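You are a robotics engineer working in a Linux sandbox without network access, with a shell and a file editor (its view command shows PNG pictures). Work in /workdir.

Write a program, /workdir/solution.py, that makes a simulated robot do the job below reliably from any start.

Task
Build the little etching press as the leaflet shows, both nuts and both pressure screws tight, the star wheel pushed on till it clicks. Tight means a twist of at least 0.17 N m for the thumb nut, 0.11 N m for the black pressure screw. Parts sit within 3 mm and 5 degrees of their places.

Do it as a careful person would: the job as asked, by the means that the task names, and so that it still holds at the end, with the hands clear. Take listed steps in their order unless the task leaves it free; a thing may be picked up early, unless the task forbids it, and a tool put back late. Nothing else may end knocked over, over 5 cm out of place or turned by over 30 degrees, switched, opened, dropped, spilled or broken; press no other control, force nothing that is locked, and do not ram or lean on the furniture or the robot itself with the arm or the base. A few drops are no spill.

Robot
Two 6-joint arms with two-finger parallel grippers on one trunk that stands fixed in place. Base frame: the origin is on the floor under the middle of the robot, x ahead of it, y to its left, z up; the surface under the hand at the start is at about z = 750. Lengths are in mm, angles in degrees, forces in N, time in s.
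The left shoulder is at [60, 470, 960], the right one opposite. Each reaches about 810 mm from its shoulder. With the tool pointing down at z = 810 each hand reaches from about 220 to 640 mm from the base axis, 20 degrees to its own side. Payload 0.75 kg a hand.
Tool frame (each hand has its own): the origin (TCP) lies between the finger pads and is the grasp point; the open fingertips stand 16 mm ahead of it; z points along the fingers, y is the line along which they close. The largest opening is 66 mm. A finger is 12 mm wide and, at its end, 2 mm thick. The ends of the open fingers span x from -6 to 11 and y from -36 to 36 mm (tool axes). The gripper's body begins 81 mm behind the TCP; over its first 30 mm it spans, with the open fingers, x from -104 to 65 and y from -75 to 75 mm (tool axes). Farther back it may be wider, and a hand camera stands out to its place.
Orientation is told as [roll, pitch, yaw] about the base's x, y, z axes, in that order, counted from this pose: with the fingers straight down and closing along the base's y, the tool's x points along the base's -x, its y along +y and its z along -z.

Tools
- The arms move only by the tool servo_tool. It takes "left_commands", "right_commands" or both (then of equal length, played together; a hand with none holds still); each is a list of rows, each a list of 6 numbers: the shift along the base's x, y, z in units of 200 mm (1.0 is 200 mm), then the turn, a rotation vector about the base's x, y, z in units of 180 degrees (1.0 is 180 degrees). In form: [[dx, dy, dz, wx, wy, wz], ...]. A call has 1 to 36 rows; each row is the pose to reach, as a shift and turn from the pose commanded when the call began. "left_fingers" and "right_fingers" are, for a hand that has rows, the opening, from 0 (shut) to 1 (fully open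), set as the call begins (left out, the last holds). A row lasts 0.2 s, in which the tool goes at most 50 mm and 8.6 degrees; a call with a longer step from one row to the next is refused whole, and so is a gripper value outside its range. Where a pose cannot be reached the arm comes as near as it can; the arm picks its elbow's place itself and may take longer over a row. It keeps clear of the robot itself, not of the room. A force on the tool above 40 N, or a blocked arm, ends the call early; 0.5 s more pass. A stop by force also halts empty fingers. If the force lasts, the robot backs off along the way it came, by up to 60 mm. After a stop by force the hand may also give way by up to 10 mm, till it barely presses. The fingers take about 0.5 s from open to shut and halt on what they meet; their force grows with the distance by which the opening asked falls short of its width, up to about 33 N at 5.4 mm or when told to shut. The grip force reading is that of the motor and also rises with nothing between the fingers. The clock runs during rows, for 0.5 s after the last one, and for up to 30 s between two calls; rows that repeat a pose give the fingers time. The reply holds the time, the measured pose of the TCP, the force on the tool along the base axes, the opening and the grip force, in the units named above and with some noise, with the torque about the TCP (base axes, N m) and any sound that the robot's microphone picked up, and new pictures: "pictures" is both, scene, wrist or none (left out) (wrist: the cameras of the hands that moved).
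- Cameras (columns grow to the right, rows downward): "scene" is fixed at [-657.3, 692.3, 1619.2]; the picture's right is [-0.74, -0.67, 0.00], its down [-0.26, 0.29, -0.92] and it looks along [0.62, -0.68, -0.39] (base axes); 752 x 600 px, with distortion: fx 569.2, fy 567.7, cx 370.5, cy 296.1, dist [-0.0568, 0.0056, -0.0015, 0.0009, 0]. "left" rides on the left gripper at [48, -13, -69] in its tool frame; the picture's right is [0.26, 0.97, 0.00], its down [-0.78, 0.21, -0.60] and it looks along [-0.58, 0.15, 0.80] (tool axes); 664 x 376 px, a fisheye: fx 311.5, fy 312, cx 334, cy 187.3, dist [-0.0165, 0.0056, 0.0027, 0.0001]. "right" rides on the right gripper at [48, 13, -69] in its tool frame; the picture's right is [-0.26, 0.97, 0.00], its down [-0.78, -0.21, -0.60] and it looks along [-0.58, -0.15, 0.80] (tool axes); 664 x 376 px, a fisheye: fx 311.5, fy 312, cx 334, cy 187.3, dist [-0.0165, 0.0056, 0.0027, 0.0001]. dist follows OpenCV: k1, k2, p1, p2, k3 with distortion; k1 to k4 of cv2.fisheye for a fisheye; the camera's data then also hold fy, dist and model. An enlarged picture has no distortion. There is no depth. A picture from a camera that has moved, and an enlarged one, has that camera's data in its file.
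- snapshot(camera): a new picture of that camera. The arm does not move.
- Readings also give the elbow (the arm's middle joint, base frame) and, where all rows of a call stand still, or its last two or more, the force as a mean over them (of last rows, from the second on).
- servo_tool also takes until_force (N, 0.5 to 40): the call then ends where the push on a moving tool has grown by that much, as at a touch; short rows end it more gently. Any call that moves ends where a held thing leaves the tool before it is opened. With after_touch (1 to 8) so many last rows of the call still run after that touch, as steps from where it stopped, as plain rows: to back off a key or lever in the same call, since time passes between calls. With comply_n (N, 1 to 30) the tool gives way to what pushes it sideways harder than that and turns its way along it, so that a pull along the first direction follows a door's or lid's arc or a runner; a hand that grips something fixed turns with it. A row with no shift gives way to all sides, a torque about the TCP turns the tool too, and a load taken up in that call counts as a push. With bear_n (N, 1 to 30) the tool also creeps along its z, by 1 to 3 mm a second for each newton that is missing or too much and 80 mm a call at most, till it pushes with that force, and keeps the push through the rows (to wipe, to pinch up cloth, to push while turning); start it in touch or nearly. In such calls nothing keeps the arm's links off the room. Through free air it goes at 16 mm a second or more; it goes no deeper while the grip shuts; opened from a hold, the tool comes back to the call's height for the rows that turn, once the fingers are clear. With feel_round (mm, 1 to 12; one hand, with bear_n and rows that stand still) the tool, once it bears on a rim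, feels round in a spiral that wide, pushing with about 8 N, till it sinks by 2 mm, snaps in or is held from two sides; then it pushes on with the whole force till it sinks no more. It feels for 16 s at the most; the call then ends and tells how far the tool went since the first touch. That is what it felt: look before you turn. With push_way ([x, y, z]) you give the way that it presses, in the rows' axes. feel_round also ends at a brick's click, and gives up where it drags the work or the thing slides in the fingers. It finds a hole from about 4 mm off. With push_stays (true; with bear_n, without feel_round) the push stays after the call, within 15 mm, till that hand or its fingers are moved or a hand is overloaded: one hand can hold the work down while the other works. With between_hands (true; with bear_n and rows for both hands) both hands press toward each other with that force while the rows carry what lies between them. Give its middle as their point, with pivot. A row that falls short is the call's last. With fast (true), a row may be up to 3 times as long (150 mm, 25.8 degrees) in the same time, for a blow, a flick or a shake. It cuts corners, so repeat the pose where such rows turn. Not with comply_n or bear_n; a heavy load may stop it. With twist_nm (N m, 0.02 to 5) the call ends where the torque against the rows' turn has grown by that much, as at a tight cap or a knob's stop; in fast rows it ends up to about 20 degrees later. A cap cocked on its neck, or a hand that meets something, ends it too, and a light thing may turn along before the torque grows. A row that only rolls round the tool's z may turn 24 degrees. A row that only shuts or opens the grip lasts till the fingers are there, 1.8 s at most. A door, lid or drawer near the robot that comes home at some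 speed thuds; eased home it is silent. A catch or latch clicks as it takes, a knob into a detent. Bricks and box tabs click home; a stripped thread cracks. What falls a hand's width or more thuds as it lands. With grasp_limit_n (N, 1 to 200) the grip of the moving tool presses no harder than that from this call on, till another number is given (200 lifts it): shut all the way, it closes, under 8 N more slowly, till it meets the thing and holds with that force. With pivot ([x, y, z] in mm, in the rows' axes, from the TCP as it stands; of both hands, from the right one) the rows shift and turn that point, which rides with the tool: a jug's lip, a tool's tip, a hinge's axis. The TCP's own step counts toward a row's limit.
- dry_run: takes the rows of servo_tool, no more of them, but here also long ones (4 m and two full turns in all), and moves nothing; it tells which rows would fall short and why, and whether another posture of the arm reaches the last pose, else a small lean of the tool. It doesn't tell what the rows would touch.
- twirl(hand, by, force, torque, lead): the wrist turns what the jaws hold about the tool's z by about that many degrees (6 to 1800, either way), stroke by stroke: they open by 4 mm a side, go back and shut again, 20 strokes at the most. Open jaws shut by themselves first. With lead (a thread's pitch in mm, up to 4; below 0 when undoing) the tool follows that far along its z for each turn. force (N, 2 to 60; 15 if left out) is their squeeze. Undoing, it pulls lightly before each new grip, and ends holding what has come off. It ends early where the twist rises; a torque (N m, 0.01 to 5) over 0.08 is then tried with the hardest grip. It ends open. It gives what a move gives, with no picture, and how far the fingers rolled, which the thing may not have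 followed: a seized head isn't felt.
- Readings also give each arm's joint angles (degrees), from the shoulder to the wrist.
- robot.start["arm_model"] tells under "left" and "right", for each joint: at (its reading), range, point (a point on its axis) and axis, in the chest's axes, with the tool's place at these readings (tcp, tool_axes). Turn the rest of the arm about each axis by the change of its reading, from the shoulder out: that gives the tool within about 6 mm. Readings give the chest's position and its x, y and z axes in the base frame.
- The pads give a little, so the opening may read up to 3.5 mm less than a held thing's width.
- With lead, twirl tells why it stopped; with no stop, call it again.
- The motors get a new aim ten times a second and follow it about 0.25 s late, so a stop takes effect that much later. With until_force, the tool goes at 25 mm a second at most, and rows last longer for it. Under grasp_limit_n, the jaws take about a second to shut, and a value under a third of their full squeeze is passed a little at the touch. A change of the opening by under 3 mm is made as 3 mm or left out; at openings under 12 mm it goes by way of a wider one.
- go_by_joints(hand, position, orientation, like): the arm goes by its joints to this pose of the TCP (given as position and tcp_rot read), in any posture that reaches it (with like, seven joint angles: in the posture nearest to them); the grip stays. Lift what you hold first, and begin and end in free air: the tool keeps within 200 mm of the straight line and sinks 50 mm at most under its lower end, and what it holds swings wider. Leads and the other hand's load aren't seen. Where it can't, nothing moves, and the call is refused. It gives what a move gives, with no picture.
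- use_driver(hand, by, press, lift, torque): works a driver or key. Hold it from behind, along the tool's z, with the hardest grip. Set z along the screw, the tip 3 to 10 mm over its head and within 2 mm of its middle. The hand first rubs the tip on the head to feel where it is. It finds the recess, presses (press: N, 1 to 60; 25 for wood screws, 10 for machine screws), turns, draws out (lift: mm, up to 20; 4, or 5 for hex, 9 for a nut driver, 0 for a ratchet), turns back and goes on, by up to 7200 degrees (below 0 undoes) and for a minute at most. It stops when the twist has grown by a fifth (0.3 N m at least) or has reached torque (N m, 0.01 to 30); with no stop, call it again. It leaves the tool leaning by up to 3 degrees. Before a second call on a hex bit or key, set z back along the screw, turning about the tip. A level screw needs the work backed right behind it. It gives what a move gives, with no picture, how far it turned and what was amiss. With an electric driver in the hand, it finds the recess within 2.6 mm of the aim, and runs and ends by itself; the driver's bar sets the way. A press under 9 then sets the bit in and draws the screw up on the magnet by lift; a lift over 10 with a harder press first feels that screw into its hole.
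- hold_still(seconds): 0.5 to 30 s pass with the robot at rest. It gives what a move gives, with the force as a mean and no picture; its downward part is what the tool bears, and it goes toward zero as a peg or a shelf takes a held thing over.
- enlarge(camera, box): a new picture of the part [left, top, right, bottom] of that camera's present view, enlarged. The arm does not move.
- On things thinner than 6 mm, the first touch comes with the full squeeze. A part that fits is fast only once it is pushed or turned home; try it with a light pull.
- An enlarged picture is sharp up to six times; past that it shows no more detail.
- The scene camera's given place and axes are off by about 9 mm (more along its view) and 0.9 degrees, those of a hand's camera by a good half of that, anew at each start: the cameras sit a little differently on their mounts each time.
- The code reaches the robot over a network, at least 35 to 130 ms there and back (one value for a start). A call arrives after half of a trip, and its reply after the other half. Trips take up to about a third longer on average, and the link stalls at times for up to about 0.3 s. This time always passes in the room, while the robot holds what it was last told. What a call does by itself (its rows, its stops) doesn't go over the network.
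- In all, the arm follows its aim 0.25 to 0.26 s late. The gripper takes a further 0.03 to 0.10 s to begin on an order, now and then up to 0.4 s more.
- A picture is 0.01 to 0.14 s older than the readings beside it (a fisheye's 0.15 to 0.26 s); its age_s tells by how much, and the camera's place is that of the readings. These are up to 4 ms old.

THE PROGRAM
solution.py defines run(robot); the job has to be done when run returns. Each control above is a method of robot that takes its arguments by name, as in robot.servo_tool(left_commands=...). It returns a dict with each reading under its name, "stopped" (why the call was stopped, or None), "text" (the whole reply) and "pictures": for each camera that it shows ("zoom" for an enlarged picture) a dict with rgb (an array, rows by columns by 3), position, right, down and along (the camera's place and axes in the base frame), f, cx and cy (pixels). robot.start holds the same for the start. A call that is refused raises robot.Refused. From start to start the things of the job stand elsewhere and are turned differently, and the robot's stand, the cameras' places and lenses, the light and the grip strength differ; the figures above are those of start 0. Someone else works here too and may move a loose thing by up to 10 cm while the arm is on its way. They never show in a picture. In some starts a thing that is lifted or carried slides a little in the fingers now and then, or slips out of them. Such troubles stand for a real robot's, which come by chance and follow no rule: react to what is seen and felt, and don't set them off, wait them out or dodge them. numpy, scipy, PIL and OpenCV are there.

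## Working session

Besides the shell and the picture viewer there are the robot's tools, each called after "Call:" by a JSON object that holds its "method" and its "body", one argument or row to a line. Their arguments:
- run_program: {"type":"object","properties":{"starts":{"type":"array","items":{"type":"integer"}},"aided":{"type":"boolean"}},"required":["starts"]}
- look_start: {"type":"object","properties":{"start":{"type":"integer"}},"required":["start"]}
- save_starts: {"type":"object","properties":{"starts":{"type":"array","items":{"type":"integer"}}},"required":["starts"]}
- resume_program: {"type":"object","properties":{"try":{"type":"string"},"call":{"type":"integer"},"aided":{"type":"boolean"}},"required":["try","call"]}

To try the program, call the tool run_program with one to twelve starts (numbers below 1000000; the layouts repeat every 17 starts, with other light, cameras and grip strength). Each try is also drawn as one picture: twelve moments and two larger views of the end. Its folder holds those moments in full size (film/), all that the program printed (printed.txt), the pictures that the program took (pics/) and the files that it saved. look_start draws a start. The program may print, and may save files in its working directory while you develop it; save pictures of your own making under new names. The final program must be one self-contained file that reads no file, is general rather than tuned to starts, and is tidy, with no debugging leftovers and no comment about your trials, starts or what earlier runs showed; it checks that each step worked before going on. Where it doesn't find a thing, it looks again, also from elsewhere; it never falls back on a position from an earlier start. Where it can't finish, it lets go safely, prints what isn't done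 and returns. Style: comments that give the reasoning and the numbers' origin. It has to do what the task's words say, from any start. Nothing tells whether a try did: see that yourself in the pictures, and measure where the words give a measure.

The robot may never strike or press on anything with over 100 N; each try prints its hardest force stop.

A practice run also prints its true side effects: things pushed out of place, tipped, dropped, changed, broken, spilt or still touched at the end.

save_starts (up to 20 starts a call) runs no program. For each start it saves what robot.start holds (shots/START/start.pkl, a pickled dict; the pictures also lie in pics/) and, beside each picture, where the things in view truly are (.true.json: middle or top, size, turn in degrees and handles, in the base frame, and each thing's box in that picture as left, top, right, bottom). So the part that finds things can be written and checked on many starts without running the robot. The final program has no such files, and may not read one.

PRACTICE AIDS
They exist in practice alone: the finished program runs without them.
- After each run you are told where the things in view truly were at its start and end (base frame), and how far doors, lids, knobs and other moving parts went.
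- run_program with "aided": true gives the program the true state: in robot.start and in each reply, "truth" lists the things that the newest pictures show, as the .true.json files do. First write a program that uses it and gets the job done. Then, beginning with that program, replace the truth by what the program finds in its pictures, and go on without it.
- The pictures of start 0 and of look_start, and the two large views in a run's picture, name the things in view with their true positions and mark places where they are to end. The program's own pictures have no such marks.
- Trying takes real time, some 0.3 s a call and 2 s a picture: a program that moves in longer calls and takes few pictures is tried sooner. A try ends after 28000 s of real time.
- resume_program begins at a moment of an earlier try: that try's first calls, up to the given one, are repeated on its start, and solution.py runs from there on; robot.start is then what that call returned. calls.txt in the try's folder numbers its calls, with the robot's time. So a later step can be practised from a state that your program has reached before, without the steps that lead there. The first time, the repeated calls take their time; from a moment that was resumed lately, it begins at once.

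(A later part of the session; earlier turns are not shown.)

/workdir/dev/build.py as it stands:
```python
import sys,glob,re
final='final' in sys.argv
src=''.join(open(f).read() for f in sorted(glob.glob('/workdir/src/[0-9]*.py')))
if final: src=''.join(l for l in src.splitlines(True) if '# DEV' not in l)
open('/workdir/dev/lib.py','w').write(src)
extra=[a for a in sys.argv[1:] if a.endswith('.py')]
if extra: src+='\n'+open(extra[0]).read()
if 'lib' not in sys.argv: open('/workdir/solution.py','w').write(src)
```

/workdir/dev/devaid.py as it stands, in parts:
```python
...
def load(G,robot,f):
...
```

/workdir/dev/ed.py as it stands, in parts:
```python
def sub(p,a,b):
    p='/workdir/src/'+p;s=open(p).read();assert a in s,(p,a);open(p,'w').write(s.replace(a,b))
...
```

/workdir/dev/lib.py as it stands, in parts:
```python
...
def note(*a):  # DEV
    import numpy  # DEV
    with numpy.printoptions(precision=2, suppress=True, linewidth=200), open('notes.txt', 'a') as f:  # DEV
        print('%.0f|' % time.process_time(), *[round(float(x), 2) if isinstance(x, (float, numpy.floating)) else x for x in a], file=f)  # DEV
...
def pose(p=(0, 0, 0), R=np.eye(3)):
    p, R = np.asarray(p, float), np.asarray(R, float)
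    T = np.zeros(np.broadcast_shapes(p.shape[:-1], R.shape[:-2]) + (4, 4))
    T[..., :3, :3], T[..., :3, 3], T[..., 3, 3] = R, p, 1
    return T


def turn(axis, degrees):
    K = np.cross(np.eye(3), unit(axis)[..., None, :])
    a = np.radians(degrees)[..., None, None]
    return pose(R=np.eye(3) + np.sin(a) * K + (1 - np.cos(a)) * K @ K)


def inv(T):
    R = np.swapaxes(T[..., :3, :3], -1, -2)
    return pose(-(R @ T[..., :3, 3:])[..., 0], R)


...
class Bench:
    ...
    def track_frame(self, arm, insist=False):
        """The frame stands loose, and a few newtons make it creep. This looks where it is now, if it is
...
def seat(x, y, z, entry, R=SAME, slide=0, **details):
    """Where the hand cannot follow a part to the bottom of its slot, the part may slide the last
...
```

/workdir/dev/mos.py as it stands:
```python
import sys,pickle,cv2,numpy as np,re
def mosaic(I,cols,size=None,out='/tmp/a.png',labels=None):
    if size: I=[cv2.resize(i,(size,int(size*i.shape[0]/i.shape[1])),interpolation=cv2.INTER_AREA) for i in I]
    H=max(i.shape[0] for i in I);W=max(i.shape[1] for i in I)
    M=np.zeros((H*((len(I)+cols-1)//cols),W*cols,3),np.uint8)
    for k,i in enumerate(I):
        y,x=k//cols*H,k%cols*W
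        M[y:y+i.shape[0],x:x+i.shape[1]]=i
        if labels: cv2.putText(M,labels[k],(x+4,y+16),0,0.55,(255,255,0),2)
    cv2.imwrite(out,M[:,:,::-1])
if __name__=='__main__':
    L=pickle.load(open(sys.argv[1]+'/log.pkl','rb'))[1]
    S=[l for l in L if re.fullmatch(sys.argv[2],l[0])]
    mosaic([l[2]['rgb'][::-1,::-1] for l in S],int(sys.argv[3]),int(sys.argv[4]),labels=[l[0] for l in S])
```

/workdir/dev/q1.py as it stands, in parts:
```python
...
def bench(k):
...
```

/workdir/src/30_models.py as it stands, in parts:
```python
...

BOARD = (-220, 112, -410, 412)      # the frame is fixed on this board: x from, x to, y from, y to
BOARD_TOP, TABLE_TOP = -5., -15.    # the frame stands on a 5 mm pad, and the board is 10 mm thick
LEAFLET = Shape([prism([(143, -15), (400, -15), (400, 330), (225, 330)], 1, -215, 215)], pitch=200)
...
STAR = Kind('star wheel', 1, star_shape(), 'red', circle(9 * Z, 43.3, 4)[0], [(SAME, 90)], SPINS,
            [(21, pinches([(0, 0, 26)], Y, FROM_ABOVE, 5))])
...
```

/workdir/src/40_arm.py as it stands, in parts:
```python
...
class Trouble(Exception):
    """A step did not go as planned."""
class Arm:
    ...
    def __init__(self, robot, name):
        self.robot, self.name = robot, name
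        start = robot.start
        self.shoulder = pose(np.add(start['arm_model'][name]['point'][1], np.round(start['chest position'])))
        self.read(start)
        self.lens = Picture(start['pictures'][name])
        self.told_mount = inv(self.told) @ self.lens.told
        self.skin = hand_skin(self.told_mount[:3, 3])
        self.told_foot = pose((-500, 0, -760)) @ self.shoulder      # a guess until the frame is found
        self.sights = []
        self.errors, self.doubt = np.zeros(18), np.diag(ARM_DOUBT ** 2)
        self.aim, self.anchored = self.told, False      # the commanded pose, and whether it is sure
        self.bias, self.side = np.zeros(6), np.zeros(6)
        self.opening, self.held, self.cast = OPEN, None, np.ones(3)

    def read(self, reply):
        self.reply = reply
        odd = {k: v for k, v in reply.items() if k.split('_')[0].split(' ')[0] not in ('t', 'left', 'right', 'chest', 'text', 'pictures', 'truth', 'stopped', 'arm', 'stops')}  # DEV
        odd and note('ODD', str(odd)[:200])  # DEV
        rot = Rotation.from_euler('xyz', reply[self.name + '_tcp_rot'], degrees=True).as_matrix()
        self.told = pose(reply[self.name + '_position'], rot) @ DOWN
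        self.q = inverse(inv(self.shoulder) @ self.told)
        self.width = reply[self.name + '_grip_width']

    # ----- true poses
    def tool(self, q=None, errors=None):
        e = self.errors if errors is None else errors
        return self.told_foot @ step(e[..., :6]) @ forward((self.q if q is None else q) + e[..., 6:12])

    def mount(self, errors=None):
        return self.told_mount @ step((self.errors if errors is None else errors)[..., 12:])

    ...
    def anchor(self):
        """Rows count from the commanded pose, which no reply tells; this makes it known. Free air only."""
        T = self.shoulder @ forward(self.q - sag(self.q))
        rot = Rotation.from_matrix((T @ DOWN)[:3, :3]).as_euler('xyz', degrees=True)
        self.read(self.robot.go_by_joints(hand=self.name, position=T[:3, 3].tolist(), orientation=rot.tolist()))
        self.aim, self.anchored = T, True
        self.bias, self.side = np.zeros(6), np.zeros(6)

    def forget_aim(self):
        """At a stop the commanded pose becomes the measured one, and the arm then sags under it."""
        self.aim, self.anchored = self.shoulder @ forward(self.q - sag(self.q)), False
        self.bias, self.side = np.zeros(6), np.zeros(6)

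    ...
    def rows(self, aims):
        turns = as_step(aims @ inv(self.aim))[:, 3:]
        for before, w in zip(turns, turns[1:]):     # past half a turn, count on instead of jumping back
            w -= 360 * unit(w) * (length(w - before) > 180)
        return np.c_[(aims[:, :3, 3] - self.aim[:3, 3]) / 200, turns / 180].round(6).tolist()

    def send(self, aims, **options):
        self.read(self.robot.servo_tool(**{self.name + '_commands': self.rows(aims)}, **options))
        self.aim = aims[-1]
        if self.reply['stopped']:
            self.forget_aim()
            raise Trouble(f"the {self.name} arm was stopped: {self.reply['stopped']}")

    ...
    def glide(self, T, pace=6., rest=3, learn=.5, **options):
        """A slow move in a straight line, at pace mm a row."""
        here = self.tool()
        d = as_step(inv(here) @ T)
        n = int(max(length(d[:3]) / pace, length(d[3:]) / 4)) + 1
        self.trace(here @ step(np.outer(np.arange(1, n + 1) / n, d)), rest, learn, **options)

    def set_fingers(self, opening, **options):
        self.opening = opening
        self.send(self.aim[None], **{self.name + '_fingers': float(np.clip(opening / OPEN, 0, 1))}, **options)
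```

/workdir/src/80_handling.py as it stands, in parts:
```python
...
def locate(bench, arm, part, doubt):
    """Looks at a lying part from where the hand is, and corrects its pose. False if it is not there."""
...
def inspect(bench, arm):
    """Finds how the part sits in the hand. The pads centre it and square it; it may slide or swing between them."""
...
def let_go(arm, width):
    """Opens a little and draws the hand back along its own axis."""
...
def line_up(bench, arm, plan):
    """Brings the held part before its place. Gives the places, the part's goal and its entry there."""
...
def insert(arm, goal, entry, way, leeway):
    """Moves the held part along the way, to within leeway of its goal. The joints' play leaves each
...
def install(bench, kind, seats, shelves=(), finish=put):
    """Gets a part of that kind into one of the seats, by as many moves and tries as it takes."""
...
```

```bash
cd /workdir; cat src/70_plan.py src/80_handling.py
```

```text
# ---------------------------------------------------------------------------------------------
# Choosing arm and grip. Where no single grip serves both to take a part and to seat it, the part
# is put down on the way, turned over or nearer to the other arm, and taken anew.
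# ---------------------------------------------------------------------------------------------
BACK = 30.      # the open hand comes and goes along its own axis from this far
SPARE = 10.     # and opens this much wider than the part
LEG = 5.        # the cost of one more putting down and taking up, in the units of strain()


class Places:
    """Poses at which a part may be taken or let go, with a cost for each. It comes and goes along
    `way`, and is free of everything `entry` mm out. For a seat, `home` is where it is to end, `within`
    so many mm and degrees."""

    def __init__(self, poses, entry=12., costs=0., way=Z, home=None, within=(2.6, 4)):
        self.poses, self.way, self.home, self.within = np.reshape(poses, (-1, 4, 4)), way, home, within
        self.out = np.outer(np.broadcast_to(entry, len(self.poses)) + 14, way)
        self.costs = np.broadcast_to(costs, len(self.poses))

    def on(self, T):
        """These seats, with the frame at T."""
        return Places(T @ self.poses, length(self.out) - 14, self.costs, T[:3, :3] @ self.way, T @ self.home, self.within)


def rate(bench, arm, site, alike, places, grips, widths):
    """By place and grip (a tool pose in the part's axes): the cost, and the tool's pose."""
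    tools = places.poses[:, None, None] @ alike @ grips[:, None]
    lean, tilt = angle(tools[..., :3, 2], -Z), abs(angle(tools[..., :3, 1], Z) - 90)
    cost = (lean / 60) ** 2 + (tilt / (25 if places.home is None else 45)) ** 2 + places.costs[:, None, None]
    cost += np.maximum(0, -tools[..., 2, 0]) ** 2       # a camera under the hand sees little of the place
    index = np.argwhere((lean < 88) & (tilt < 58))
    i, j, k = index.T
    T, sums = tools[i, j, k], cost[i, j, k]
    q = arm.joints(T)
    sums += strain(q)
    for out, back in ((1, 0), (.5, 0), (0, BACK)):
        ok = np.isfinite(sums)
        other = arm.joints(pose(out * places.out[i[ok]]) @ T[ok] @ pose(-back * Z))
        sums[ok] += np.where(abs(other - q[ok]).max(-1) < 70, .3 * strain(other), np.inf)
    for width in np.unique(widths):
        for back, spare in ((0, SPARE), (0, 0), (8, SPARE), (18, SPARE), (BACK, SPARE)):
            ok = np.isfinite(sums) & (widths[j] == width)
            room = site.room(arm, T[ok] @ pose(-back * Z), min(width + spare, OPEN))
            sums[ok] += np.where(room > 0, .3 * (room < 1.5), np.inf)
    for culprit, failed in bench.failures:
        if culprit is arm:
            apart = length(T[:, :3, 3] - failed[:3, 3]) / 40 + length(T[:, :3, :3] - failed[:3, :3]).sum(-1)
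            sums += 2.5 * np.exp(-apart ** 2)
    cost[:] = np.inf
    cost[i, j, k] = sums
    i, j = np.indices(cost.shape[:2])
    return cost.min(2), tools[i, j, cost.argmin(2)]


def free_poses(site, kind):
    """Poses in which the part could be put down on the board, at its roomiest spots."""
    gap = cv2.distanceTransform((site.heights == BOARD_TOP).astype(np.uint8), cv2.DIST_L2, 3)
    spots = np.array(grid(range(BOARD[0], BOARD[1], 8), range(BOARD[2], BOARD[3], 8), [BOARD_TOP]))
    room = np.minimum(gap[tuple((spots[:, :2] - site.CORNER).astype(int).T)], 60) - length(spots) / 100
    poses = []
    while room.max() > 22 and len(poses) < 16:
        spot = spots[room.argmax()]
        poses.append(pose(spot) @ kind.lying(30, steady=True))
        room[length(spots - spot) < 75] = 0
    poses = np.vstack(poses)
    P = at(poses, kind.shape.P[::4]) * [1, 1, 0]
    return poses[((site.over(P, 8) == -BOARD_TOP) & (ground(P) == BOARD_TOP)).all(1)]


class Plan:
    """The cheapest way for a part to one of the seats, with at most two stops."""

    def __init__(self, bench, part, seats, shelves=()):
        self.bench, self.part, self.site = bench, part, bench.site(part)
        self.seats, self.shelves, self.stops = seats, shelves, None
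        self.finish = np.vstack([self.table(seat.on(bench.frame)) for seat in seats]).min(0)

    def table(self, places):
        """The costs by place, arm and grip."""
        kind = self.part.kind
        return np.stack([rate(self.bench, arm, self.site, kind.alike, places, kind.grips, kind.widths)[0] + kind.risks
                         for arm in self.bench.arms], 1)

    def add_stops(self):
        """Works out what the rest of the way costs from each stop, and by each arm and grip."""
        kind = self.part.kind
        poses = free_poses(self.site, kind)
        rolls = kind.round * (abs(poses[:, 2, 2]) < .5) * (5 if kind.raised else 1.5)
        poses, rolls = np.array([*poses, *self.shelves]), np.r_[rolls, [0] * len(self.shelves)]
        tables = np.vstack([self.table(Places(some)) for some in np.array_split(poses, len(poses) // 40 + 1)])
        self.onward = self.finish
        for _ in range(2):
            rest = LEG + rolls + (tables + self.onward).min((1, 2))
            self.onward = np.minimum(self.finish, (tables + rest[:, None, None]).min(0))
        self.stops = Places(poses, costs=np.minimum(rest, 99))      # a useless stop still frees the hand

    def taking(self):
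        """The cost, the arm to take the part with, the tool's pose in the part's axes, the width there."""
        kind, here = self.part.kind, Places(self.part.T, self.part.entry)
        first = self.table(here)[0]
        costs = first + self.finish
        if not costs.min() < first.min() + self.finish.min() + LEG:
            self.add_stops()
            costs = first + self.onward
        note('plan', kind.name, self.part.middle(), 'take', first.min(1), 'finish', self.finish.min(1), 'direct', (first + self.finish).min(1), 'best', costs.min(1))  # DEV
        i, j = np.unravel_index(costs.argmin(), costs.shape)
        arm = self.bench.arms[i]
        tool = rate(self.bench, arm, self.site, kind.alike, here, kind.grips[[j]], kind.widths[[j]])[1][0, 0]
        return costs.min(), arm, inv(self.part.T) @ tool, kind.widths[j]

    def putting(self, arm):
        """Where to put the part, as it really sits in the hand: the places, which of them, the tool's pose."""
        part = self.part

        def best(places):
            costs, tools = rate(self.bench, arm, self.site, part.kind.alike, places, inv(part.grip)[None], np.r_[part.width])
            return costs.min(), places, costs.argmin(), tools[costs.argmin(), 0]

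        self.site = self.bench.site(part)
        options = [best(seat.on(self.bench.frame)) for seat in self.seats]
        if self.stops is None and min(option[0] for option in options) > self.finish.min() + 2 * LEG:
            self.add_stops()
        if self.stops is not None:
            options.append(best(self.stops))
        cost, places, i, tool = min(options, key=lambda option: option[0])
        note('put', [round(float(o[0]), 1) for o in options], places.home is not None, places.poses[i][:3, 3], 'lean', angle(tool[:3, 2], -Z))  # DEV
        if not np.isfinite(cost):
            raise Trouble(f'there is no place for the {part.kind.name} as it is held')
        return places, i, tool


# ---------------------------------------------------------------------------------------------
# Taking and putting.
# ---------------------------------------------------------------------------------------------
def misfit(kind, T, goal):
    """How far the part at T is from the goal, in mm and degrees, whichever way round it lies."""
    turned = length(as_step(inv(goal @ kind.alike) @ T)[:, 3:]).min()
    if kind.round:
        turned = angle((goal @ kind.alike)[:, :3, 2], T[:3, 2]).min()
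    return length(at(T, kind.shape.middle) - at(goal, kind.shape.middle)), turned


def locate(bench, arm, part, doubt):
    """Looks at a lying part from where the hand is, and corrects its pose. False if it is not there."""
    kind = part.kind
    picture = arm.look(kind.shape, part.T)
    blockers = bench.blockers(part, picture.camera[:3, 3])
    fits = [Fit(kind.shape, part.T, [picture], doubt * np.array([1, 1, 1, 1, 1, 1.5]), span, blockers) for span in (1, doubt)]
    if max(fit.score for fit in fits) < .62 and doubt > 2:
        again = bench.match(kind, part.middle(), picture, 15)
        fits += [again.fit] if again else []
    fit = max(fits, key=lambda fit: fit.score)
    note('  locate', kind.name, [round(float(f.score), 2) for f in fits], fit.weakest, fit.count, 'moved', as_step(inv(part.T) @ fit.T), 'at', at(fit.T, kind.shape.middle), truth(arm, kind, fit.T))  # DEV
    keep(picture, kind.shape, fit.T, 'locate', blockers)  # DEV
    if fit.score < kind.sure - .08 or fit.count < 30:
        return False
    part.T, part.fit = fit.T, fit
    return True


def unhidden(bench, part, eye):
    """The share of the part's edges that nothing hides from the eye."""
    P = at(part.T, part.kind.shape.sketch(at(inv(part.T), eye))[0])
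    hidden = [shape.hides(at(inv(T), P), at(inv(T), eye)) for shape, T in bench.blockers(part, eye)]
    return 1 - np.any([np.zeros(len(P)), *hidden], 0).mean()


def find_again(bench, arm, part):
    """Locates a part that was just let go, if need be from places that show more of it."""
    site, tried = bench.site(), []
    while not locate(bench, arm, part, 4 if tried else 2):
        tried.append(arm.camera()[:3, 3])
        q = views(arm, site, part.middle(), np.array([110, 190]) + part.kind.shape.radius, 25)[:80]
        costs = [3 * (length(eye - tried).min() < 70) - 15 * unhidden(bench, part, eye) for eye in arm.camera(q)[:, :3, 3]]
        if len(tried) > 2 or not travel_to_best(arm, site, q, np.array(costs)):
            bench.lose(part)
            raise Trouble(f'the {part.kind.name} is not where it was put')


def inspect(bench, arm):
    """Finds how the part sits in the hand. The pads centre it and square it; it may slide or swing between them."""
    part, shape = arm.held, arm.held.kind.shape
    if arm.width < part.width - 6:
        raise Trouble(f'the {part.kind.name} has left the hand')
    picture = arm.look(shape, arm.tool() @ part.grip)
    tool = arm.tool(picture.q)
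    part.T = tool @ part.grip
    blockers, fits = bench.blockers(part, picture.camera[:3, 3]), []
    for slips in ([(0, 0, 0)], grid([-4, 0, 4], [-4, 0, 4], [-24, -12, 0, 12, 24])):
        for x, z, swing in slips:
            T = tool @ pose((x, 0, z + 10)) @ turn(Y, swing) @ pose(-10 * Z) @ part.grip
            fits += [Fit(shape, T, [picture], [3, 1, 3, 2.5, 7, 2.5], span, blockers, axes=tool) for span in (.7, 2.5)]
        fit = max(fits, key=lambda fit: fit.score)
        if fit.score > part.kind.sure + .05:
            break
    note('  inspect', part.kind.name, len(fits), fit.score, fit.count, 'slid', as_step(inv(tool) @ fit.T @ inv(part.grip)), 'w', arm.width, 'at', at(fit.T, shape.middle), truth(arm, part.kind, fit.T))  # DEV
    keep(picture, shape, fit.T, 'inspect', blockers)  # DEV
    if fit.score < .4:
        raise Trouble(f'the {part.kind.name} cannot be made out in the hand')
    part.T, part.grip = fit.T, inv(tool) @ fit.T


def let_go(arm, width):
    """Opens a little and draws the hand back along its own axis."""
    arm.set_fingers(min(width + SPARE, OPEN))
    if arm.held:
        arm.held.grip = None
    arm.held, arm.bias = None, arm.bias * .5
    arm.glide(arm.tool() @ pose(-BACK * Z), rest=4, learn=0)


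def shut_at(arm, T, width):
    """Brings the fingertips to within 2 mm of their place, if three tries do, and shuts them on a thing."""
    for _ in range(3):
        arm.glide(T, 4)
        note('  at', as_step(inv(T) @ arm.tool()))  # DEV
        if length(at(arm.tool(), FINGERTIP) - at(T, FINGERTIP)) < 2:
            break
    arm.set_fingers(0)
    arm.opening = width
    note('  shut', arm.width, width, arm.reply[arm.name + '_grasp_force'], as_step(inv(T) @ arm.tool()))  # DEV
    if not -5 < arm.width - width < 2.5:
        let_go(arm, max(width, arm.width))
        raise Trouble('the fingers have not shut squarely on the part')


def grasp(bench, arm, part, grip, width):
    """Comes to the part along the tool's axis, looking twice on the way, and shuts the fingers on it."""
    kind, site, planned = part.kind, bench.site(), part.T
    bench.use(arm).set_fingers(min(width + SPARE, OPEN), grasp_limit_n=kind.squeeze)

    def short_of(back):
        return part.T @ grip @ pose(-back * Z)

    for back in (2 * BACK, BACK):
        line = arm.joints(np.array([short_of(b) for b in (BACK, back)]))
        if reachable(line).all() and np.ptp(line, axis=0).max() < 70 and site.clears(arm, line, False).all() \
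                and travel(arm, site, line[-1]):
            break
    else:
        raise Trouble(f'there is no way to the {kind.name}')
    for back, doubt in ((20, 4), (7, 1.5)):
        if not locate(bench, arm, part, doubt):
            bench.lose(part)
            raise Trouble(f'the {kind.name} is not where it was')
        if length(as_step(inv(planned @ grip) @ part.T @ grip)) > 14:
            raise Trouble(f'the {kind.name} lies otherwise than was planned for')
        arm.glide(short_of(back), 8, rest=4)
        note('  near', back, as_step(inv(short_of(back)) @ arm.tool()))  # DEV
    shut_at(arm, short_of(0), width)
    if part.untouched and kind.raised:
        bench.stands.append((kind.stand, part.T))
    part.grip, part.width, part.untouched, arm.held = inv(arm.tool()) @ part.T, width, False, part


def take(bench, arm, part, grip, width):
    grasp(bench, arm, part, grip, width)
    arm.glide(pose((part.entry + 14) * Z) @ arm.tool(), rest=4)
    inspect(bench, arm)


def line_up(bench, arm, plan):
    """Brings the held part before its place. Gives the places, the part's goal and its entry there."""
    part = arm.held
    for _ in range(4):
        places, i, tool = plan.putting(arm)
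        bench.trying = arm, tool
        goal = tool @ part.grip
        if not travel(arm, plan.site, arm.joints(pose(places.out[i]) @ tool)):
            raise Trouble(f'there is no way to bring the {part.kind.name}')
        inspect(bench, arm)
        if places.home is not None:
            before = bench.frame
            if not bench.track_frame(arm):
                continue
            places, goal = places.on(bench.frame @ inv(before)), bench.frame @ inv(before) @ goal
        if length(as_step(inv(tool) @ goal @ inv(part.grip))) < 4:
            return places, goal, length(places.out[i]) - 14
    raise Trouble(f'the {part.kind.name} keeps sliding in the fingers')


def gap(arm, goal, way):
    """How far the held part still has to go along the way."""
    middle = arm.held.kind.shape.middle
    return (at(arm.tool() @ arm.held.grip, middle) - at(goal, middle)) @ way


def feel_round(arm, goal, out, way):
    """With the part resting on a rim, aims it `out` mm from its goal and winds it round that line, by
    up to 2.5 mm and 1.2 degrees. The soft joints make the push a few newtons."""
    phase = np.linspace(0, 1, 32)
    size, u = np.minimum(1, np.minimum(1.5 * phase, 8 * (1 - phase))), unit(np.cross(way, Y))
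    shifts = 2.5 * size[:, None] * at(turn(way, 1080 * phase), u)
    places = pose(goal[:3, 3] + out * way + shifts) @ turn(way, 1.2 * size * np.sin(47 * phase)) @ pose(R=goal[:3, :3])
    arm.trace(places @ inv(arm.held.grip), learn=0)


def insert(arm, goal, entry, way, leeway):
    """Moves the held part along the way, to within leeway of its goal. The joints' play leaves each
    move a little off, so it nears the mouth in short moves that take out what the last one missed."""
    def move(out, learn=0.):
        arm.glide(pose(out * way) @ goal @ inv(arm.held.grip), 5, learn=learn)
        note('    in', out, at(arm.tool() @ arm.held.grip, arm.held.kind.shape.middle) - at(goal, arm.held.kind.shape.middle) - out * way, as_step(arm.tool() @ arm.held.grip @ inv(goal))[3:], np.array(arm.reply[arm.name + '_wrist_force']))  # DEV

    for out in (9, 6, 3.5):
        move(entry + out, .5)
    for out in [*np.arange(entry - 7, 4, -22), .3]:
        move(out, .3 * (out < entry - 20 and out > 1))
        for lead in (1, 3):
            if gap(arm, goal, way) > out + min(leeway, 2.5):
                move(out - lead)
        for _ in range(2):
            if gap(arm, goal, way) > out + leeway:
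                feel_round(arm, goal, gap(arm, goal, way) - 6, way)
                note('    felt round', gap(arm, goal, way))  # DEV
                move(out - 1)
        if gap(arm, goal, way) > out + leeway:
            raise Trouble(f'the {arm.held.kind.name} does not go in')


def put(bench, arm, plan):
    """Puts the held part where the plan says. True if that is its seat and it is seen to sit there."""
    part = arm.held
    places, goal, entry = line_up(bench, arm, plan)
    leeway = 7 if places.home is None else min(4, entry - 2)
    try:
        insert(arm, goal, entry, places.way, leeway)
        inspect(bench, arm)
        if gap(arm, goal, places.way) > leeway + 1.5:
            raise Trouble(f'the {part.kind.name} has slid in the fingers instead of going in')
    except Trouble:
        arm.glide(pose((entry + 14) * places.way) @ goal @ inv(part.grip), rest=4, learn=0)
        raise
    let_go(arm, part.width)
    part.T, part.entry = goal, entry
    if places.home is not None:
        alike, home = places.home @ part.kind.alike, inv(bench.frame) @ places.home
        part.T, part.seated = alike[length(as_step(inv(alike) @ goal)[:, 3:]).argmin()], True
        part.entry += goal[2, 3] - part.T[2, 3]
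        bench.track_frame(arm)
    find_again(bench, arm, part)
    if part.seated:
        note('  seated', *misfit(part.kind, part.T, bench.frame @ home))  # DEV
        part.seated = np.less(misfit(part.kind, part.T, bench.frame @ home), places.within).all()
    return part.seated


def recover(bench):
    """After trouble: notes what has left a hand."""
    for arm in bench.arms:
        if arm.held:
            arm.read(arm.robot.hold_still(seconds=.5))
            if arm.width < arm.held.width - 6:
                arm.held.T = arm.tool() @ arm.held.grip
                bench.lose(arm.held)
                arm.held = None
                arm.set_fingers(20)
    if bench.trying:
        bench.failures.append(bench.trying)
    bench.trying = None


def install(bench, kind, seats, shelves=(), finish=put):
    """Gets a part of that kind into one of the seats, by as many moves and tries as it takes."""
    for _ in range(14):
        if _ > int(os.environ.get('TRIES', 6)): break  # DEV
        try:
            arm = next((arm for arm in bench.arms if arm.held), None)
            plans = [Plan(bench, part, seats, shelves) for part in ([arm.held] if arm else bench.loose(kind))]
            plan = plans[0]
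            if not arm:
                (cost, arm, grip, width), plan = min(((p.taking(), p) for p in plans), key=lambda pair: pair[0][0])
                if not np.isfinite(cost):
                    bench.lose(plan.part)
                    raise Trouble(f'no grip gets the {kind.name} to its seat')
                bench.trying = arm, plan.part.T @ grip
                note('take', arm.name, kind.name, 'lean', angle((plan.part.T @ grip)[:3, 2], -Z), 't', arm.reply['t'])  # DEV
                take(bench, arm, plan.part, grip, width)
            if finish(bench, arm, plan):
                return plan.part
        except Trouble as trouble:
            note('TROUBLE', trouble)  # DEV
            recover(bench)
    raise Trouble(f'the {kind.name} is not in place')
```

```bash
cd /workdir; cat src/85_threads.py src/90_job.py; ls src; cat dev/x_nut.py dev/ed.py dev/lint.py
```

```text
# ---------------------------------------------------------------------------------------------
# Nuts and screws. The arms seldom reach far enough to stand upright over them, so the hand leans
# and swings round the thread's axis, in strokes as long as its joints allow.
# ---------------------------------------------------------------------------------------------
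def longest_stroke(bench, part, home):
    """The arm, and the tool poses of its clockwise stroke in the part's axes, 4 degrees apart."""
    site, width, options = bench.site(part), part.kind.widths[0], []
    for arm in bench.arms:
        for grip in pinches([part.kind.rim * Z], Y, np.arange(0, 68, 7.5), 6):
            stroke = turn(Z, -np.arange(0, 720, 4)) @ grip
            tools = home @ stroke
            q = arm.joints(tools)
            ok = (strain(q) < 1) & np.r_[True, abs(np.diff(q, axis=0)).max(1) < 12]
            for back, spare in ((0, 0), (0, 14), (BACK, 14)):
                ok[ok] = site.room(arm, tools[ok] @ pose(-back * Z), width + spare) > 0
            ends = np.flatnonzero(~np.r_[False, ok, False])
            k = np.diff(ends).argmax()
            merit = np.diff(ends)[k] * (1 + .3 * min(grip[2, 0], 0)) - angle(grip[:3, 2], -Z) / 15
            options.append((merit, arm, stroke[ends[k]:ends[k + 1] - 1]))
    note('strokes', [4 * len(o[2]) for o in options])  # DEV
    return max(options, key=lambda option: option[0])[1:]


def twist(arm, tools, limit):
    """Turns through these poses, a row each. True if the twist rose by limit N m on the way."""
    try:
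        arm.trace(tools, rest=0, learn=0, twist_nm=limit)
        return False
    except Trouble as trouble:
        if 'torque' not in str(trouble):
            raise
        return True


def upright(part):
    """Stands the part's estimate straight; how it is turned about its axis cannot be seen."""
    part.T = pose(part.middle() - part.kind.shape.middle)
    return part.T


def swing_back(arm, part, stroke):
    """Opens the fingers and takes them back to the beginning of the stroke."""
    arm.set_fingers(part.kind.widths[0] + 14)
    tools = part.T @ stroke
    i = length(tools[:, :3, :3] - arm.tool()[:3, :3]).sum(1).argmin()
    arm.trace(tools[[*range(i - 1, 0, -2), 0]], rest=4)


def screw_down(bench, part, depth, tight):
    """Runs the part down to about that height, in quick strokes that stop when the twist rises, and
    then tightens it in slow ones."""
    width = part.kind.widths[0]
    arm, stroke = longest_stroke(bench, part, upright(part))
    note('STROKE', arm.name, 4 * len(stroke), 'lean', angle(stroke[0][:3, 2], -Z))  # DEV
    grasp(bench, arm, part, stroke[0], width)
    arm.held = part.grip = None
    firm = 0
    for n in range(90):
        pressed = pose(-2 * Z) @ upright(part)
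        a0 = arm.tool()  # DEV
        if firm:
            stopped = twist(arm, pressed @ turn(Z, -np.arange(1, 25)) @ stroke[0], tight)
        else:
            stopped = twist(arm, pressed @ stroke[2::2], .12)
        note('STR', n, firm, stopped, 'went', int(length(as_step(inv(a0) @ arm.tool())[3:])), 'off', at(arm.tool(), FINGERTIP - 6 * Z) - at(part.T, part.kind.rim * Z), 'Tz', arm.reply[arm.name + '_wrist_torque'][2], arm.width)  # DEV
        swing_back(arm, part, stroke)
        if not locate(bench, arm, part, 2):
            raise Trouble(f'the {part.kind.name} cannot be made out')
        firm = firm + 1 if (stopped or firm) and upright(part)[2, 3] < depth + 2 else 0
        if firm > 3:
            break
        if n % 6 == 5 and not (bench.track_frame(arm) and locate(bench, arm, part, 2)):
            raise Trouble('the frame has moved')
        shut_at(arm, upright(part) @ stroke[0], width)
    return arm, stroke


# ---------------------------------------------------------------------------------------------
# The job, in the leaflet's order. Heights follow from the models: the slots' floor is at 12 and
# their mouth at 105, the V of a block holds a bearing 16 over its foot, and so on upward.
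# ---------------------------------------------------------------------------------------------
def seat(x, y, z, entry, R=SAME, slide=0, **details):
    """Where the hand cannot follow a part to the bottom of its slot, the part may slide the last
    `slide` mm by itself; the less the better. In the slot's very mouth it may also be a little askew,
    which lends the arm a centimetre of reach."""
    home = pose((x, y, z)) @ R
    choices = [(h, 0, 0) for h in np.linspace(slide, 0, int(slide / 2) + 1)]
    if slide > max(entry - 10, 10):
        choices += grid(np.arange(slide, slide - 7, -2), [-3, 0, 3], [-1.2, 0, 1.2])
    h, roll, yaw = np.array(choices, float).T
    poses = pose(np.outer(h, Z) + (x, y, z)) @ turn(X, roll) @ turn(Z, yaw) @ R
    return Places(poses, entry - h, h / 8 + abs(roll) / 4 + abs(yaw), home=home, **details)


BED_STOPS = [seat(0, y, 43, 83, within=(9, 4)) for y in (-58, -46, 46, 58)]
STEPS = [(SHORT, [seat(CHEEK, 0, 12, 93, slide=89)]), (SHORT, [seat(-CHEEK, 0, 12, 93, slide=89)]),
         (LOWER, [seat(0, 0, 28, 87, ON_SIDE, 40)]),
         (GUIDE, [seat(0, -NOTCH, 35, 13, ON_SIDE, 2)]), (GUIDE, [seat(0, NOTCH, 35, 13, ON_SIDE, 2)]),
         (BED, BED_STOPS), (FELT, [seat(0, 0, 51, 75, slide=4)]), (UPPER, [seat(0, 0, 71, 44, ON_SIDE, 10)]),
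         (TALL, [seat(CHEEK, 0, 75.3, 30, slide=22)]), (TALL, [seat(-CHEEK, 0, 75.3, 30, slide=22)]),
         (CROSSHEAD, [seat(0, 0, 105, 21, slide=2)]),
         (NUT, [seat(CHEEK, -STUD, 113, 13)]), (NUT, [seat(-CHEEK, STUD, 113, 13)]),
         (SCREW, [seat(CHEEK, 0, 101.3, 24)]), (SCREW, [seat(-CHEEK, 0, 101.3, 24)]),
         (STAR, [seat(-48, 0, 71, 20, turn(Y, -90), way=-X)])]


def centre_bed(bench, bed):
    """The posts leave no room for fingers at the bed's middle, so it is put on its rollers off centre,
    taken anew near its outer end and rolled home."""
    home = bench.frame @ pose((0, 0, 43)) @ turn(Z, 180 * (bed.T[0, 0] < 0))
    grips = pinches(grid([0], [-72, -60, 60, 72], [4.5]), X, FROM_ABOVE, 1.5)
    for _ in range(5):
        try:
            site, ends = bench.site(bed), Places([bed.T, home], entry=0)
            costs = np.array([rate(bench, arm, site, SAME[None], ends, grips, np.full(len(grips), 58))[0].sum(0)
                              for arm in bench.arms])
            i, j = np.unravel_index(costs.argmin(), costs.shape)
            if not np.isfinite(costs.min()):
                break
            arm = bench.arms[i]
            bench.trying = arm, bed.T @ grips[j]
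            grasp(bench, arm, bed, grips[j], 58)
            inspect(bench, arm)
            for share in (.6, .6, .6, 1):
                level = pose((0, 0, bed.T[2, 3] - 43)) @ home
                here = arm.tool() @ bed.grip
                arm.glide(here @ step(share * as_step(inv(here) @ level)) @ inv(bed.grip), 4)
                note('    roll', as_step(arm.tool() @ bed.grip))  # DEV
            bed.T = arm.tool() @ bed.grip
            let_go(arm, 58)
            if locate(bench, arm, bed, 2) and np.all(np.less(misfit(BED, bed.T, home), (1.8, 1.5))):
                return
        except Trouble as trouble:
            note('TROUBLE', trouble)  # DEV
            recover(bench)
    raise Trouble('the bed is not centred')
05_dev.py
10_geometry.py
20_pictures.py
30_models.py
40_arm.py
50_site.py
60_search.py
70_plan.py
80_handling.py
85_threads.py
90_job.py
def run(robot):
    import sys;sys.path.insert(0,'/workdir/dev');import devaid
    b=devaid.load(globals(),robot,'/workdir/runs/029_start5/q0.pkl')
    b.track_frame(b.arms[1],True)
    for k,(kind,x,y,z,e,h) in enumerate([(SCREW,CHEEK,0,107,6,102)]):
        shelves=[p.T@pose(5.1*Z) for p in b.parts if p.kind is BUSH]*(kind is SCREW)
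        part=install(b,kind,[seat(x,y,z,e,within=(5,9))],shelves)
        note('SAVED',devaid.save(b,'p%d'%k))
        SCREW.squeeze=18
        arm,stroke=screw_down(b,part,h,.15)
        note('SAVED',devaid.save(b,'q%d'%k))
        for F in (25,200,200,200):
            arm.set_fingers(40,grasp_limit_n=F);shut_at(arm,upright(part)@stroke[0],27.5)
            s=twist(arm,part.T@turn(Z,-2*np.arange(1,16))@stroke[0],2.);note('RAMP',F,s,arm.reply[arm.name+'_wrist_torque'])
            swing_back(arm,part,stroke);locate(b,arm,part,2)
        let_go(arm,27.5)
    def fin(bench,arm,plan):
        part=arm.held
        places,goal,entry=line_up(bench,arm,plan)
        if places.home is None:
            insert(arm,goal,entry,Z,7);let_go(arm,part.width);part.T=goal;find_again(bench,arm,part);return False
        note('SAVED',devaid.save(bench,'star'))
        for out in (29,26,23.5,16,12,8,4,0,-4,-8,-12,-16):
            arm.glide(pose(out*places.way)@goal@inv(part.grip),4,learn=.5*(out>20))
            note('out',out,(inv(bench.frame)@arm.tool()@part.grip)[:3,3],np.array(arm.reply[arm.name+'_wrist_force']))
            if out<13: inspect(bench,arm);note(truth(arm,CROSSHEAD,pose(105*Z)))
        let_go(arm,part.width);locate(bench,arm,part,4)
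        return True
    install(b,STAR,STEPS[15][1],finish=fin)
def sub(p,a,b):
    p='/workdir/src/'+p;s=open(p).read();assert a in s,(p,a);open(p,'w').write(s.replace(a,b))
def cut(p,a,b,new):
    p='/workdir/src/'+p;s=open(p).read();i=s.index(a);j=s.index(b,i) if b else len(s);open(p,'w').write(s[:i]+new+s[j:])
import ast,builtins,sys,symtable
src=open('/workdir/solution.py').read();top=symtable.symtable(src,'s','exec')
g={s.get_name() for s in top.get_symbols() if s.is_assigned() or s.is_imported() or s.is_namespace()}|set(dir(builtins))
used=set()
def walk(t):
    for s in t.get_symbols():
        if s.is_referenced() and (s.is_global() or t is top):
            used.add(s.get_name())
            if s.get_name() not in g: print('UNDEFINED',s.get_name(),'in',t.get_name())

    for c in t.get_children(): walk(c)
walk(top)
if len(sys.argv)>1: print('unused',sorted(g-set(dir(builtins))-used))
```

```bash
cd /workdir; ls runs/032_start5; cd dev; cat km.py; python km.py 032_start5 8 9 11 13; cat ../runs/032_start5/printed.txt | tail -20; tail -22 ../runs/032_start5/calls.txt | cut -c1-200
```

```text
calls.txt
film
film.png
k001_track.jpg
k002_track.jpg
k003_locate.jpg
k004_locate.jpg
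k005_inspect.jpg
k006_inspect.jpg
k007_track.jpg
k008_inspect.jpg
k009_inspect.jpg
k010_inspect.jpg
k011_inspect.jpg
k012_inspect.jpg
k013_locate.jpg
log.pkl
notes.txt
pics
printed.txt
solution.py
import sys,glob,cv2
from mos import mosaic
d=sys.argv[1];F=[glob.glob(f'/workdir/runs/{d}/k{int(n):03d}_*')[0] for n in sys.argv[2:]]
mosaic([cv2.resize(i,(int(460*i.shape[1]/i.shape[0]),460)) if i.shape[1]<=470 else cv2.resize(i,(460,int(460*i.shape[0]/i.shape[1]))) for i in [cv2.imread(f)[::-1,::-1,::-1] for f in F]],min(len(F),3),labels=[f.split('/')[-1] for f in F])
1133 1834.9 s servo_tool
1134 1836.5 s servo_tool
1135 1838.1 s servo_tool
1136 1839.7 s servo_tool
1137 1841.6 s servo_tool
1138 1843.4 s servo_tool
1139 1845.4 s servo_tool
1140 1847.2 s servo_tool
1141 1849.0 s servo_tool
1142 1850.5 s servo_tool
1143 1850.6 s snapshot
1144 1868.8 s servo_tool
1145 1868.9 s snapshot
1146 1873.6 s servo_tool
1147 1873.7 s snapshot
1148 1877.2 s servo_tool
1149 1877.3 s snapshot
1150 1878.9 s servo_tool
1151 1879.0 s snapshot
1152 1880.2 s servo_tool
1153 1882.5 s servo_tool
1154 1882.7 s snapshot
```

View /tmp/a.png

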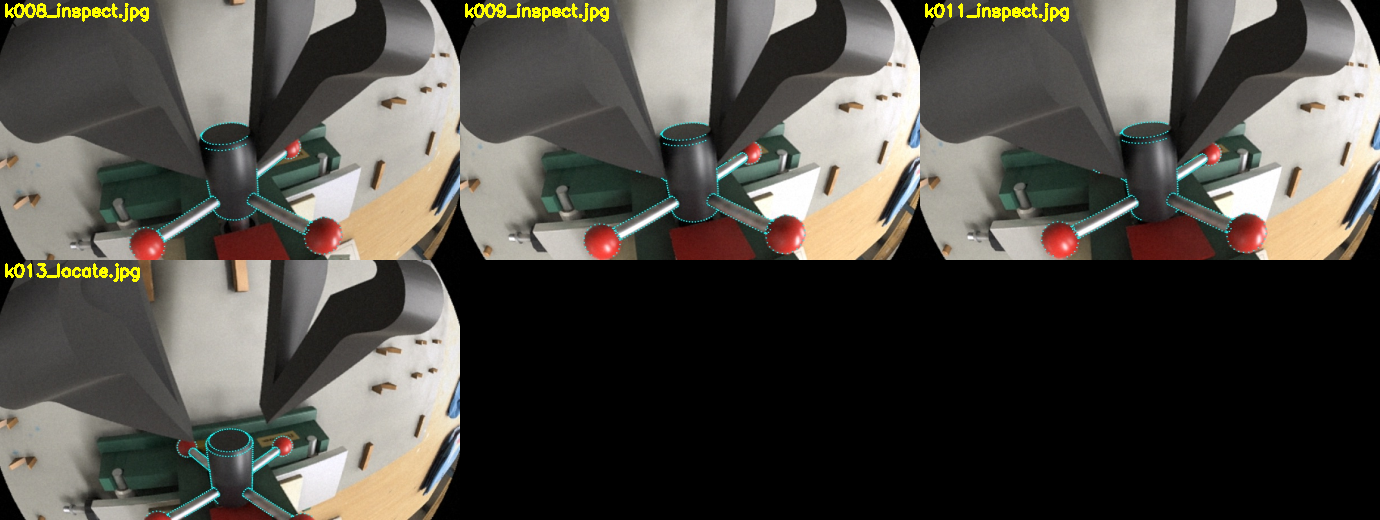

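View /workdir/runs/032_start5/film.png

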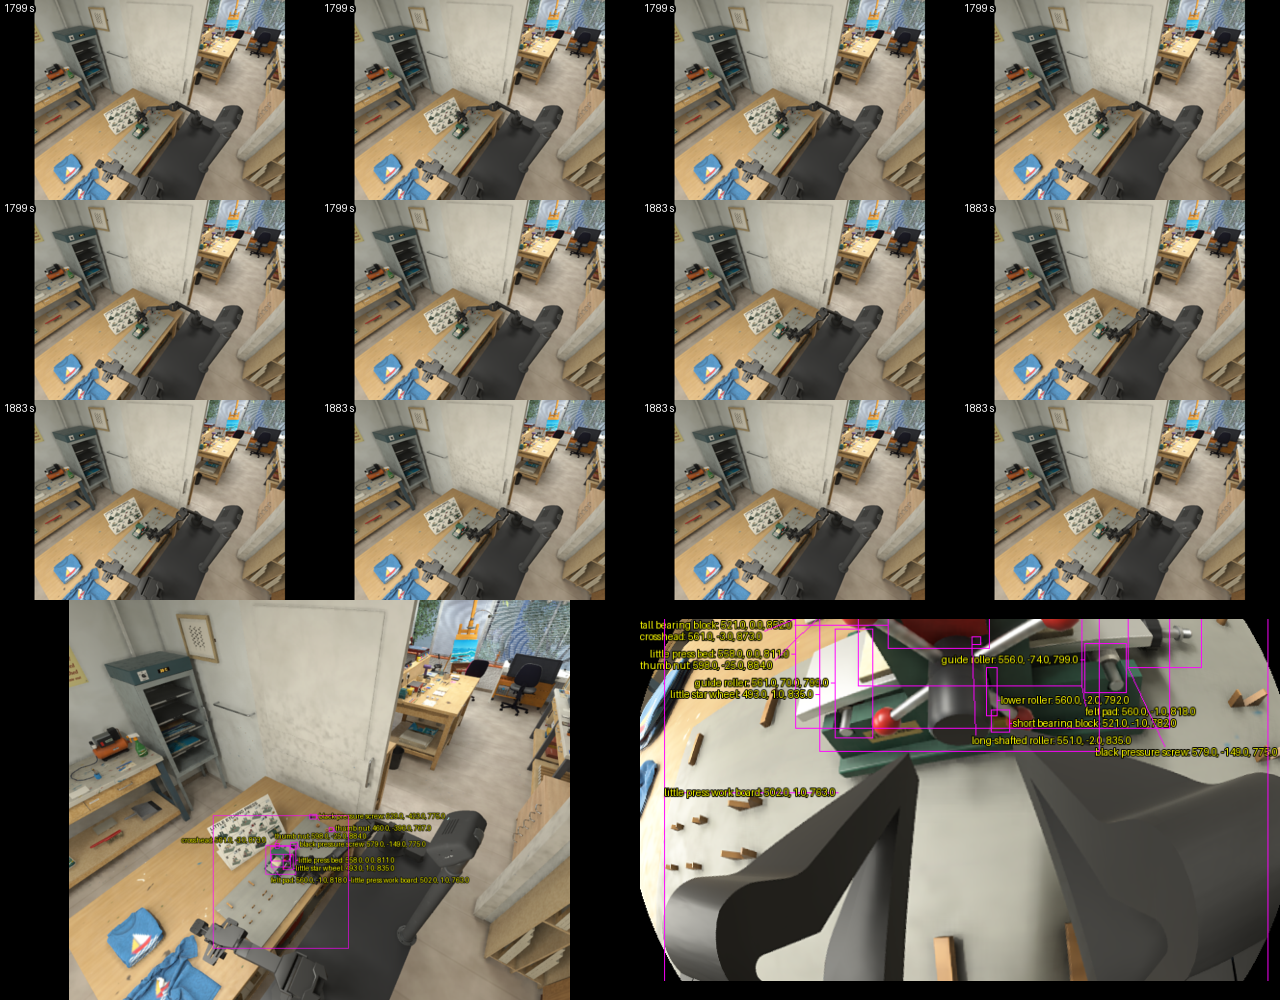

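```bash
cd /workdir
cd dev; cat > /tmp/e.py <<'E'
import sys;sys.path.insert(0,'/workdir/dev')
from ed import *
sub('30_models.py',"""BOARD = (-220, 112, -410, 412)      # the frame is fixed on this board: x from, x to, y from, y to
BOARD_TOP, TABLE_TOP = -5., -15.    # the frame stands on a 5 mm pad, and the board is 10 mm thick""",
"""BOARD = (-220, 112, -410, 412)      # the kit is laid out on this board: x from, x to, y from, y to
BOARD_TOP, TABLE_TOP = -5., -15.    # the frame has 5 mm feet, and the board is 10 mm thick""")
sub('40_arm.py',"        self.sights = []\n","        self.sights, self.sounds = [], []\n")
sub('40_arm.py',"""        self.sights, self.sounds = [], []
""","""        self.sights = []
""")
sub('40_arm.py',"""        self.robot, self.name = robot, name
""","""        self.robot, self.name, self.heard = robot, name, ''
""")
sub('40_arm.py',"""        self.width = reply[self.name + '_grip_width']
""","""        self.width = reply[self.name + '_grip_width']
        self.heard += str(reply.get('heard') or '')

    def call(self, control, **arguments):
        try:
            self.read(getattr(self.robot, control)(**arguments))
        except self.robot.Refused as refusal:
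            raise Trouble(f'the {self.name} arm refused: {refusal}')
""")
sub('40_arm.py',"""        self.read(self.robot.go_by_joints(hand=self.name, position=T[:3, 3].tolist(), orientation=rot.tolist()))
""","""        try:
            self.call('go_by_joints', hand=self.name, position=T[:3, 3].tolist(), orientation=rot.tolist())
        except Trouble:
            return
""")
sub('40_arm.py',"""        self.read(self.robot.servo_tool(**{self.name + '_commands': self.rows(aims)}, **options))
""","""        self.call('servo_tool', **{self.name + '_commands': self.rows(aims)}, **options)
""")
sub('40_arm.py',"""    def set_fingers(""","""    def bear(self, way, force, rows, **options):
        \"\"\"Pushes that way with that force for some rows; the controller finds the pose by itself.\"\"\"
        told_way = (self.told @ inv(self.tool()))[:3, :3] @ way
        self.call('servo_tool', **{self.name + '_commands': [[0] * 6] * rows}, push_way=told_way.tolist(),
                  bear_n=force, **options)
        self.forget_aim()

    def set_fingers(""")
sub('80_handling.py',"arm.read(arm.robot.hold_still(seconds=.5))","arm.call('hold_still', seconds=.5)")
E
python /tmp/e.py
cat > x_star.py <<'E'
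def run(robot):
    import sys;sys.path.insert(0,'/workdir/dev');import devaid
    b=devaid.load(globals(),robot,'/workdir/runs/029_start5/q0.pkl')
    for a in b.arms: a.heard=''
    b.track_frame(b.arms[1],True)
    def fin(bench,arm,plan):
        part=arm.held;n=arm.name
        places,goal,entry=line_up(bench,arm,plan)
        def st(tag):
            r=arm.reply
            odd=[l for l in r['text'].split('\n') if l.split(':')[0].split('_')[0] not in('t','left','right','chest position','chest axes') and 'joints allow' not in l]
            note(tag,(inv(bench.frame)@arm.tool()@part.grip)[:3,3],np.array(r[n+'_wrist_force']),r['t'],odd)
        def go(out,dy=0,dz=0,learn=0): arm.glide(pose(out*places.way+dy*Y+dz*Z)@goal@inv(part.grip),4,learn=learn);st('out %g %g %g'%(out,dy,dz))
        for out in (29,26,23.5): go(out,learn=.5)
        go(15)
        for F in (6,9,12,15,18,21,24,27):
            arm.bear(-places.way,F,15,comply_n=1);st('bear %g'%F)
            arm.call('hold_still',seconds=1);st('  still')
            if F<13: inspect(bench,arm)
            if arm.heard: break
        arm.set_fingers(31);st('open');arm.call('hold_still',seconds=1);st('  still')
        let_go(arm,part.width);locate(bench,arm,part,4)
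        return True
    install(b,STAR,[seat(-49.3,0,70.3,20,turn(Y,-90),way=-X)],finish=fin)
E
python build.py x_star.py; python lint.py
```

```text
(no output)
```

Call:
{"method": "resume_program", "body": {
  "try": "029_start5",
  "call": 1110,
  "aided": true
}}

```text
start 5: the program ran to its end; ended at 1885 s after 48 calls; force stops 0; side effects: minipress wheel is still touched; picture: runs/033_start5/film.png
truly, at the start (base frame, mm): short bearing block middle [343.0, 143.0, 766.0], turned -9.0 degrees; tall bearing block middle [365.0, -444.0, 759.0], turned 39.0 degrees; guide roller middle [480.0, 290.0, 775.0], turned -90.0 degrees; short bearing block middle [371.0, 341.0, 766.0], turned -78.0 degrees; tall bearing block middle [469.0, -155.0, 773.0], turned 23.0 degrees; guide roller middle [480.0, 355.0, 775.0], turned -90.0 degrees; lower roller middle [485.0, 200.0, 782.0], turned -90.0 degrees; long-shafted roller middle [484.0, -200.0, 782.0], turned -90.0 degrees; little press bed middle [610.0, 280.0, 773.0], turned -90.0 degrees; felt pad middle [385.0, 0.0, 772.0], turned -90.0 degrees; crosshead middle [500.0, -295.0, 773.0], turned -90.0 degrees; thumb nut middle [458.0, -397.0, 767.0], turned 167.0 degrees; thumb nut middle [441.0, -110.0, 767.0], turned 156.0 degrees; black pressure screw middle [625.0, -423.0, 774.0], turned -124.0 degrees; black pressure screw middle [575.0, -150.0, 774.0], turned -91.0 degrees; little star wheel middle [632.0, -332.0, 778.0], turned -178.0 degrees
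truly, at the end (base frame, mm): tall bearing block middle [601.0, -4.0, 851.0], turned 89.0 degrees; guide roller middle [558.0, -75.0, 799.0], turned -91.0 degrees; short bearing block middle [523.0, -2.0, 782.0], turned -92.0 degrees; tall bearing block middle [523.0, -2.0, 857.0], turned 89.0 degrees; guide roller middle [562.0, 69.0, 799.0], turned -91.0 degrees; lower roller middle [561.0, -3.0, 792.0], turned 88.0 degrees; long-shafted roller middle [552.0, -3.0, 837.0], turned -93.0 degrees; little press bed middle [559.0, 0.0, 811.0], turned -89.0 degrees; felt pad middle [561.0, 0.0, 818.0], turned -89.0 degrees; crosshead middle [562.0, -3.0, 873.0], turned -91.0 degrees; thumb nut middle [460.0, -396.0, 767.0], turned 167.0 degrees; thumb nut middle [600.0, -25.0, 884.0], turned 178.0 degrees; black pressure screw middle [630.0, -423.0, 775.0], turned -34.0 degrees; black pressure screw middle [580.0, -149.0, 775.0], turned -2.0 degrees; little star wheel middle [488.0, -3.0, 842.0], turned -83.0 degrees; little press work board middle [502.0, 1.0, 763.0], turned -90.0 degrees
```

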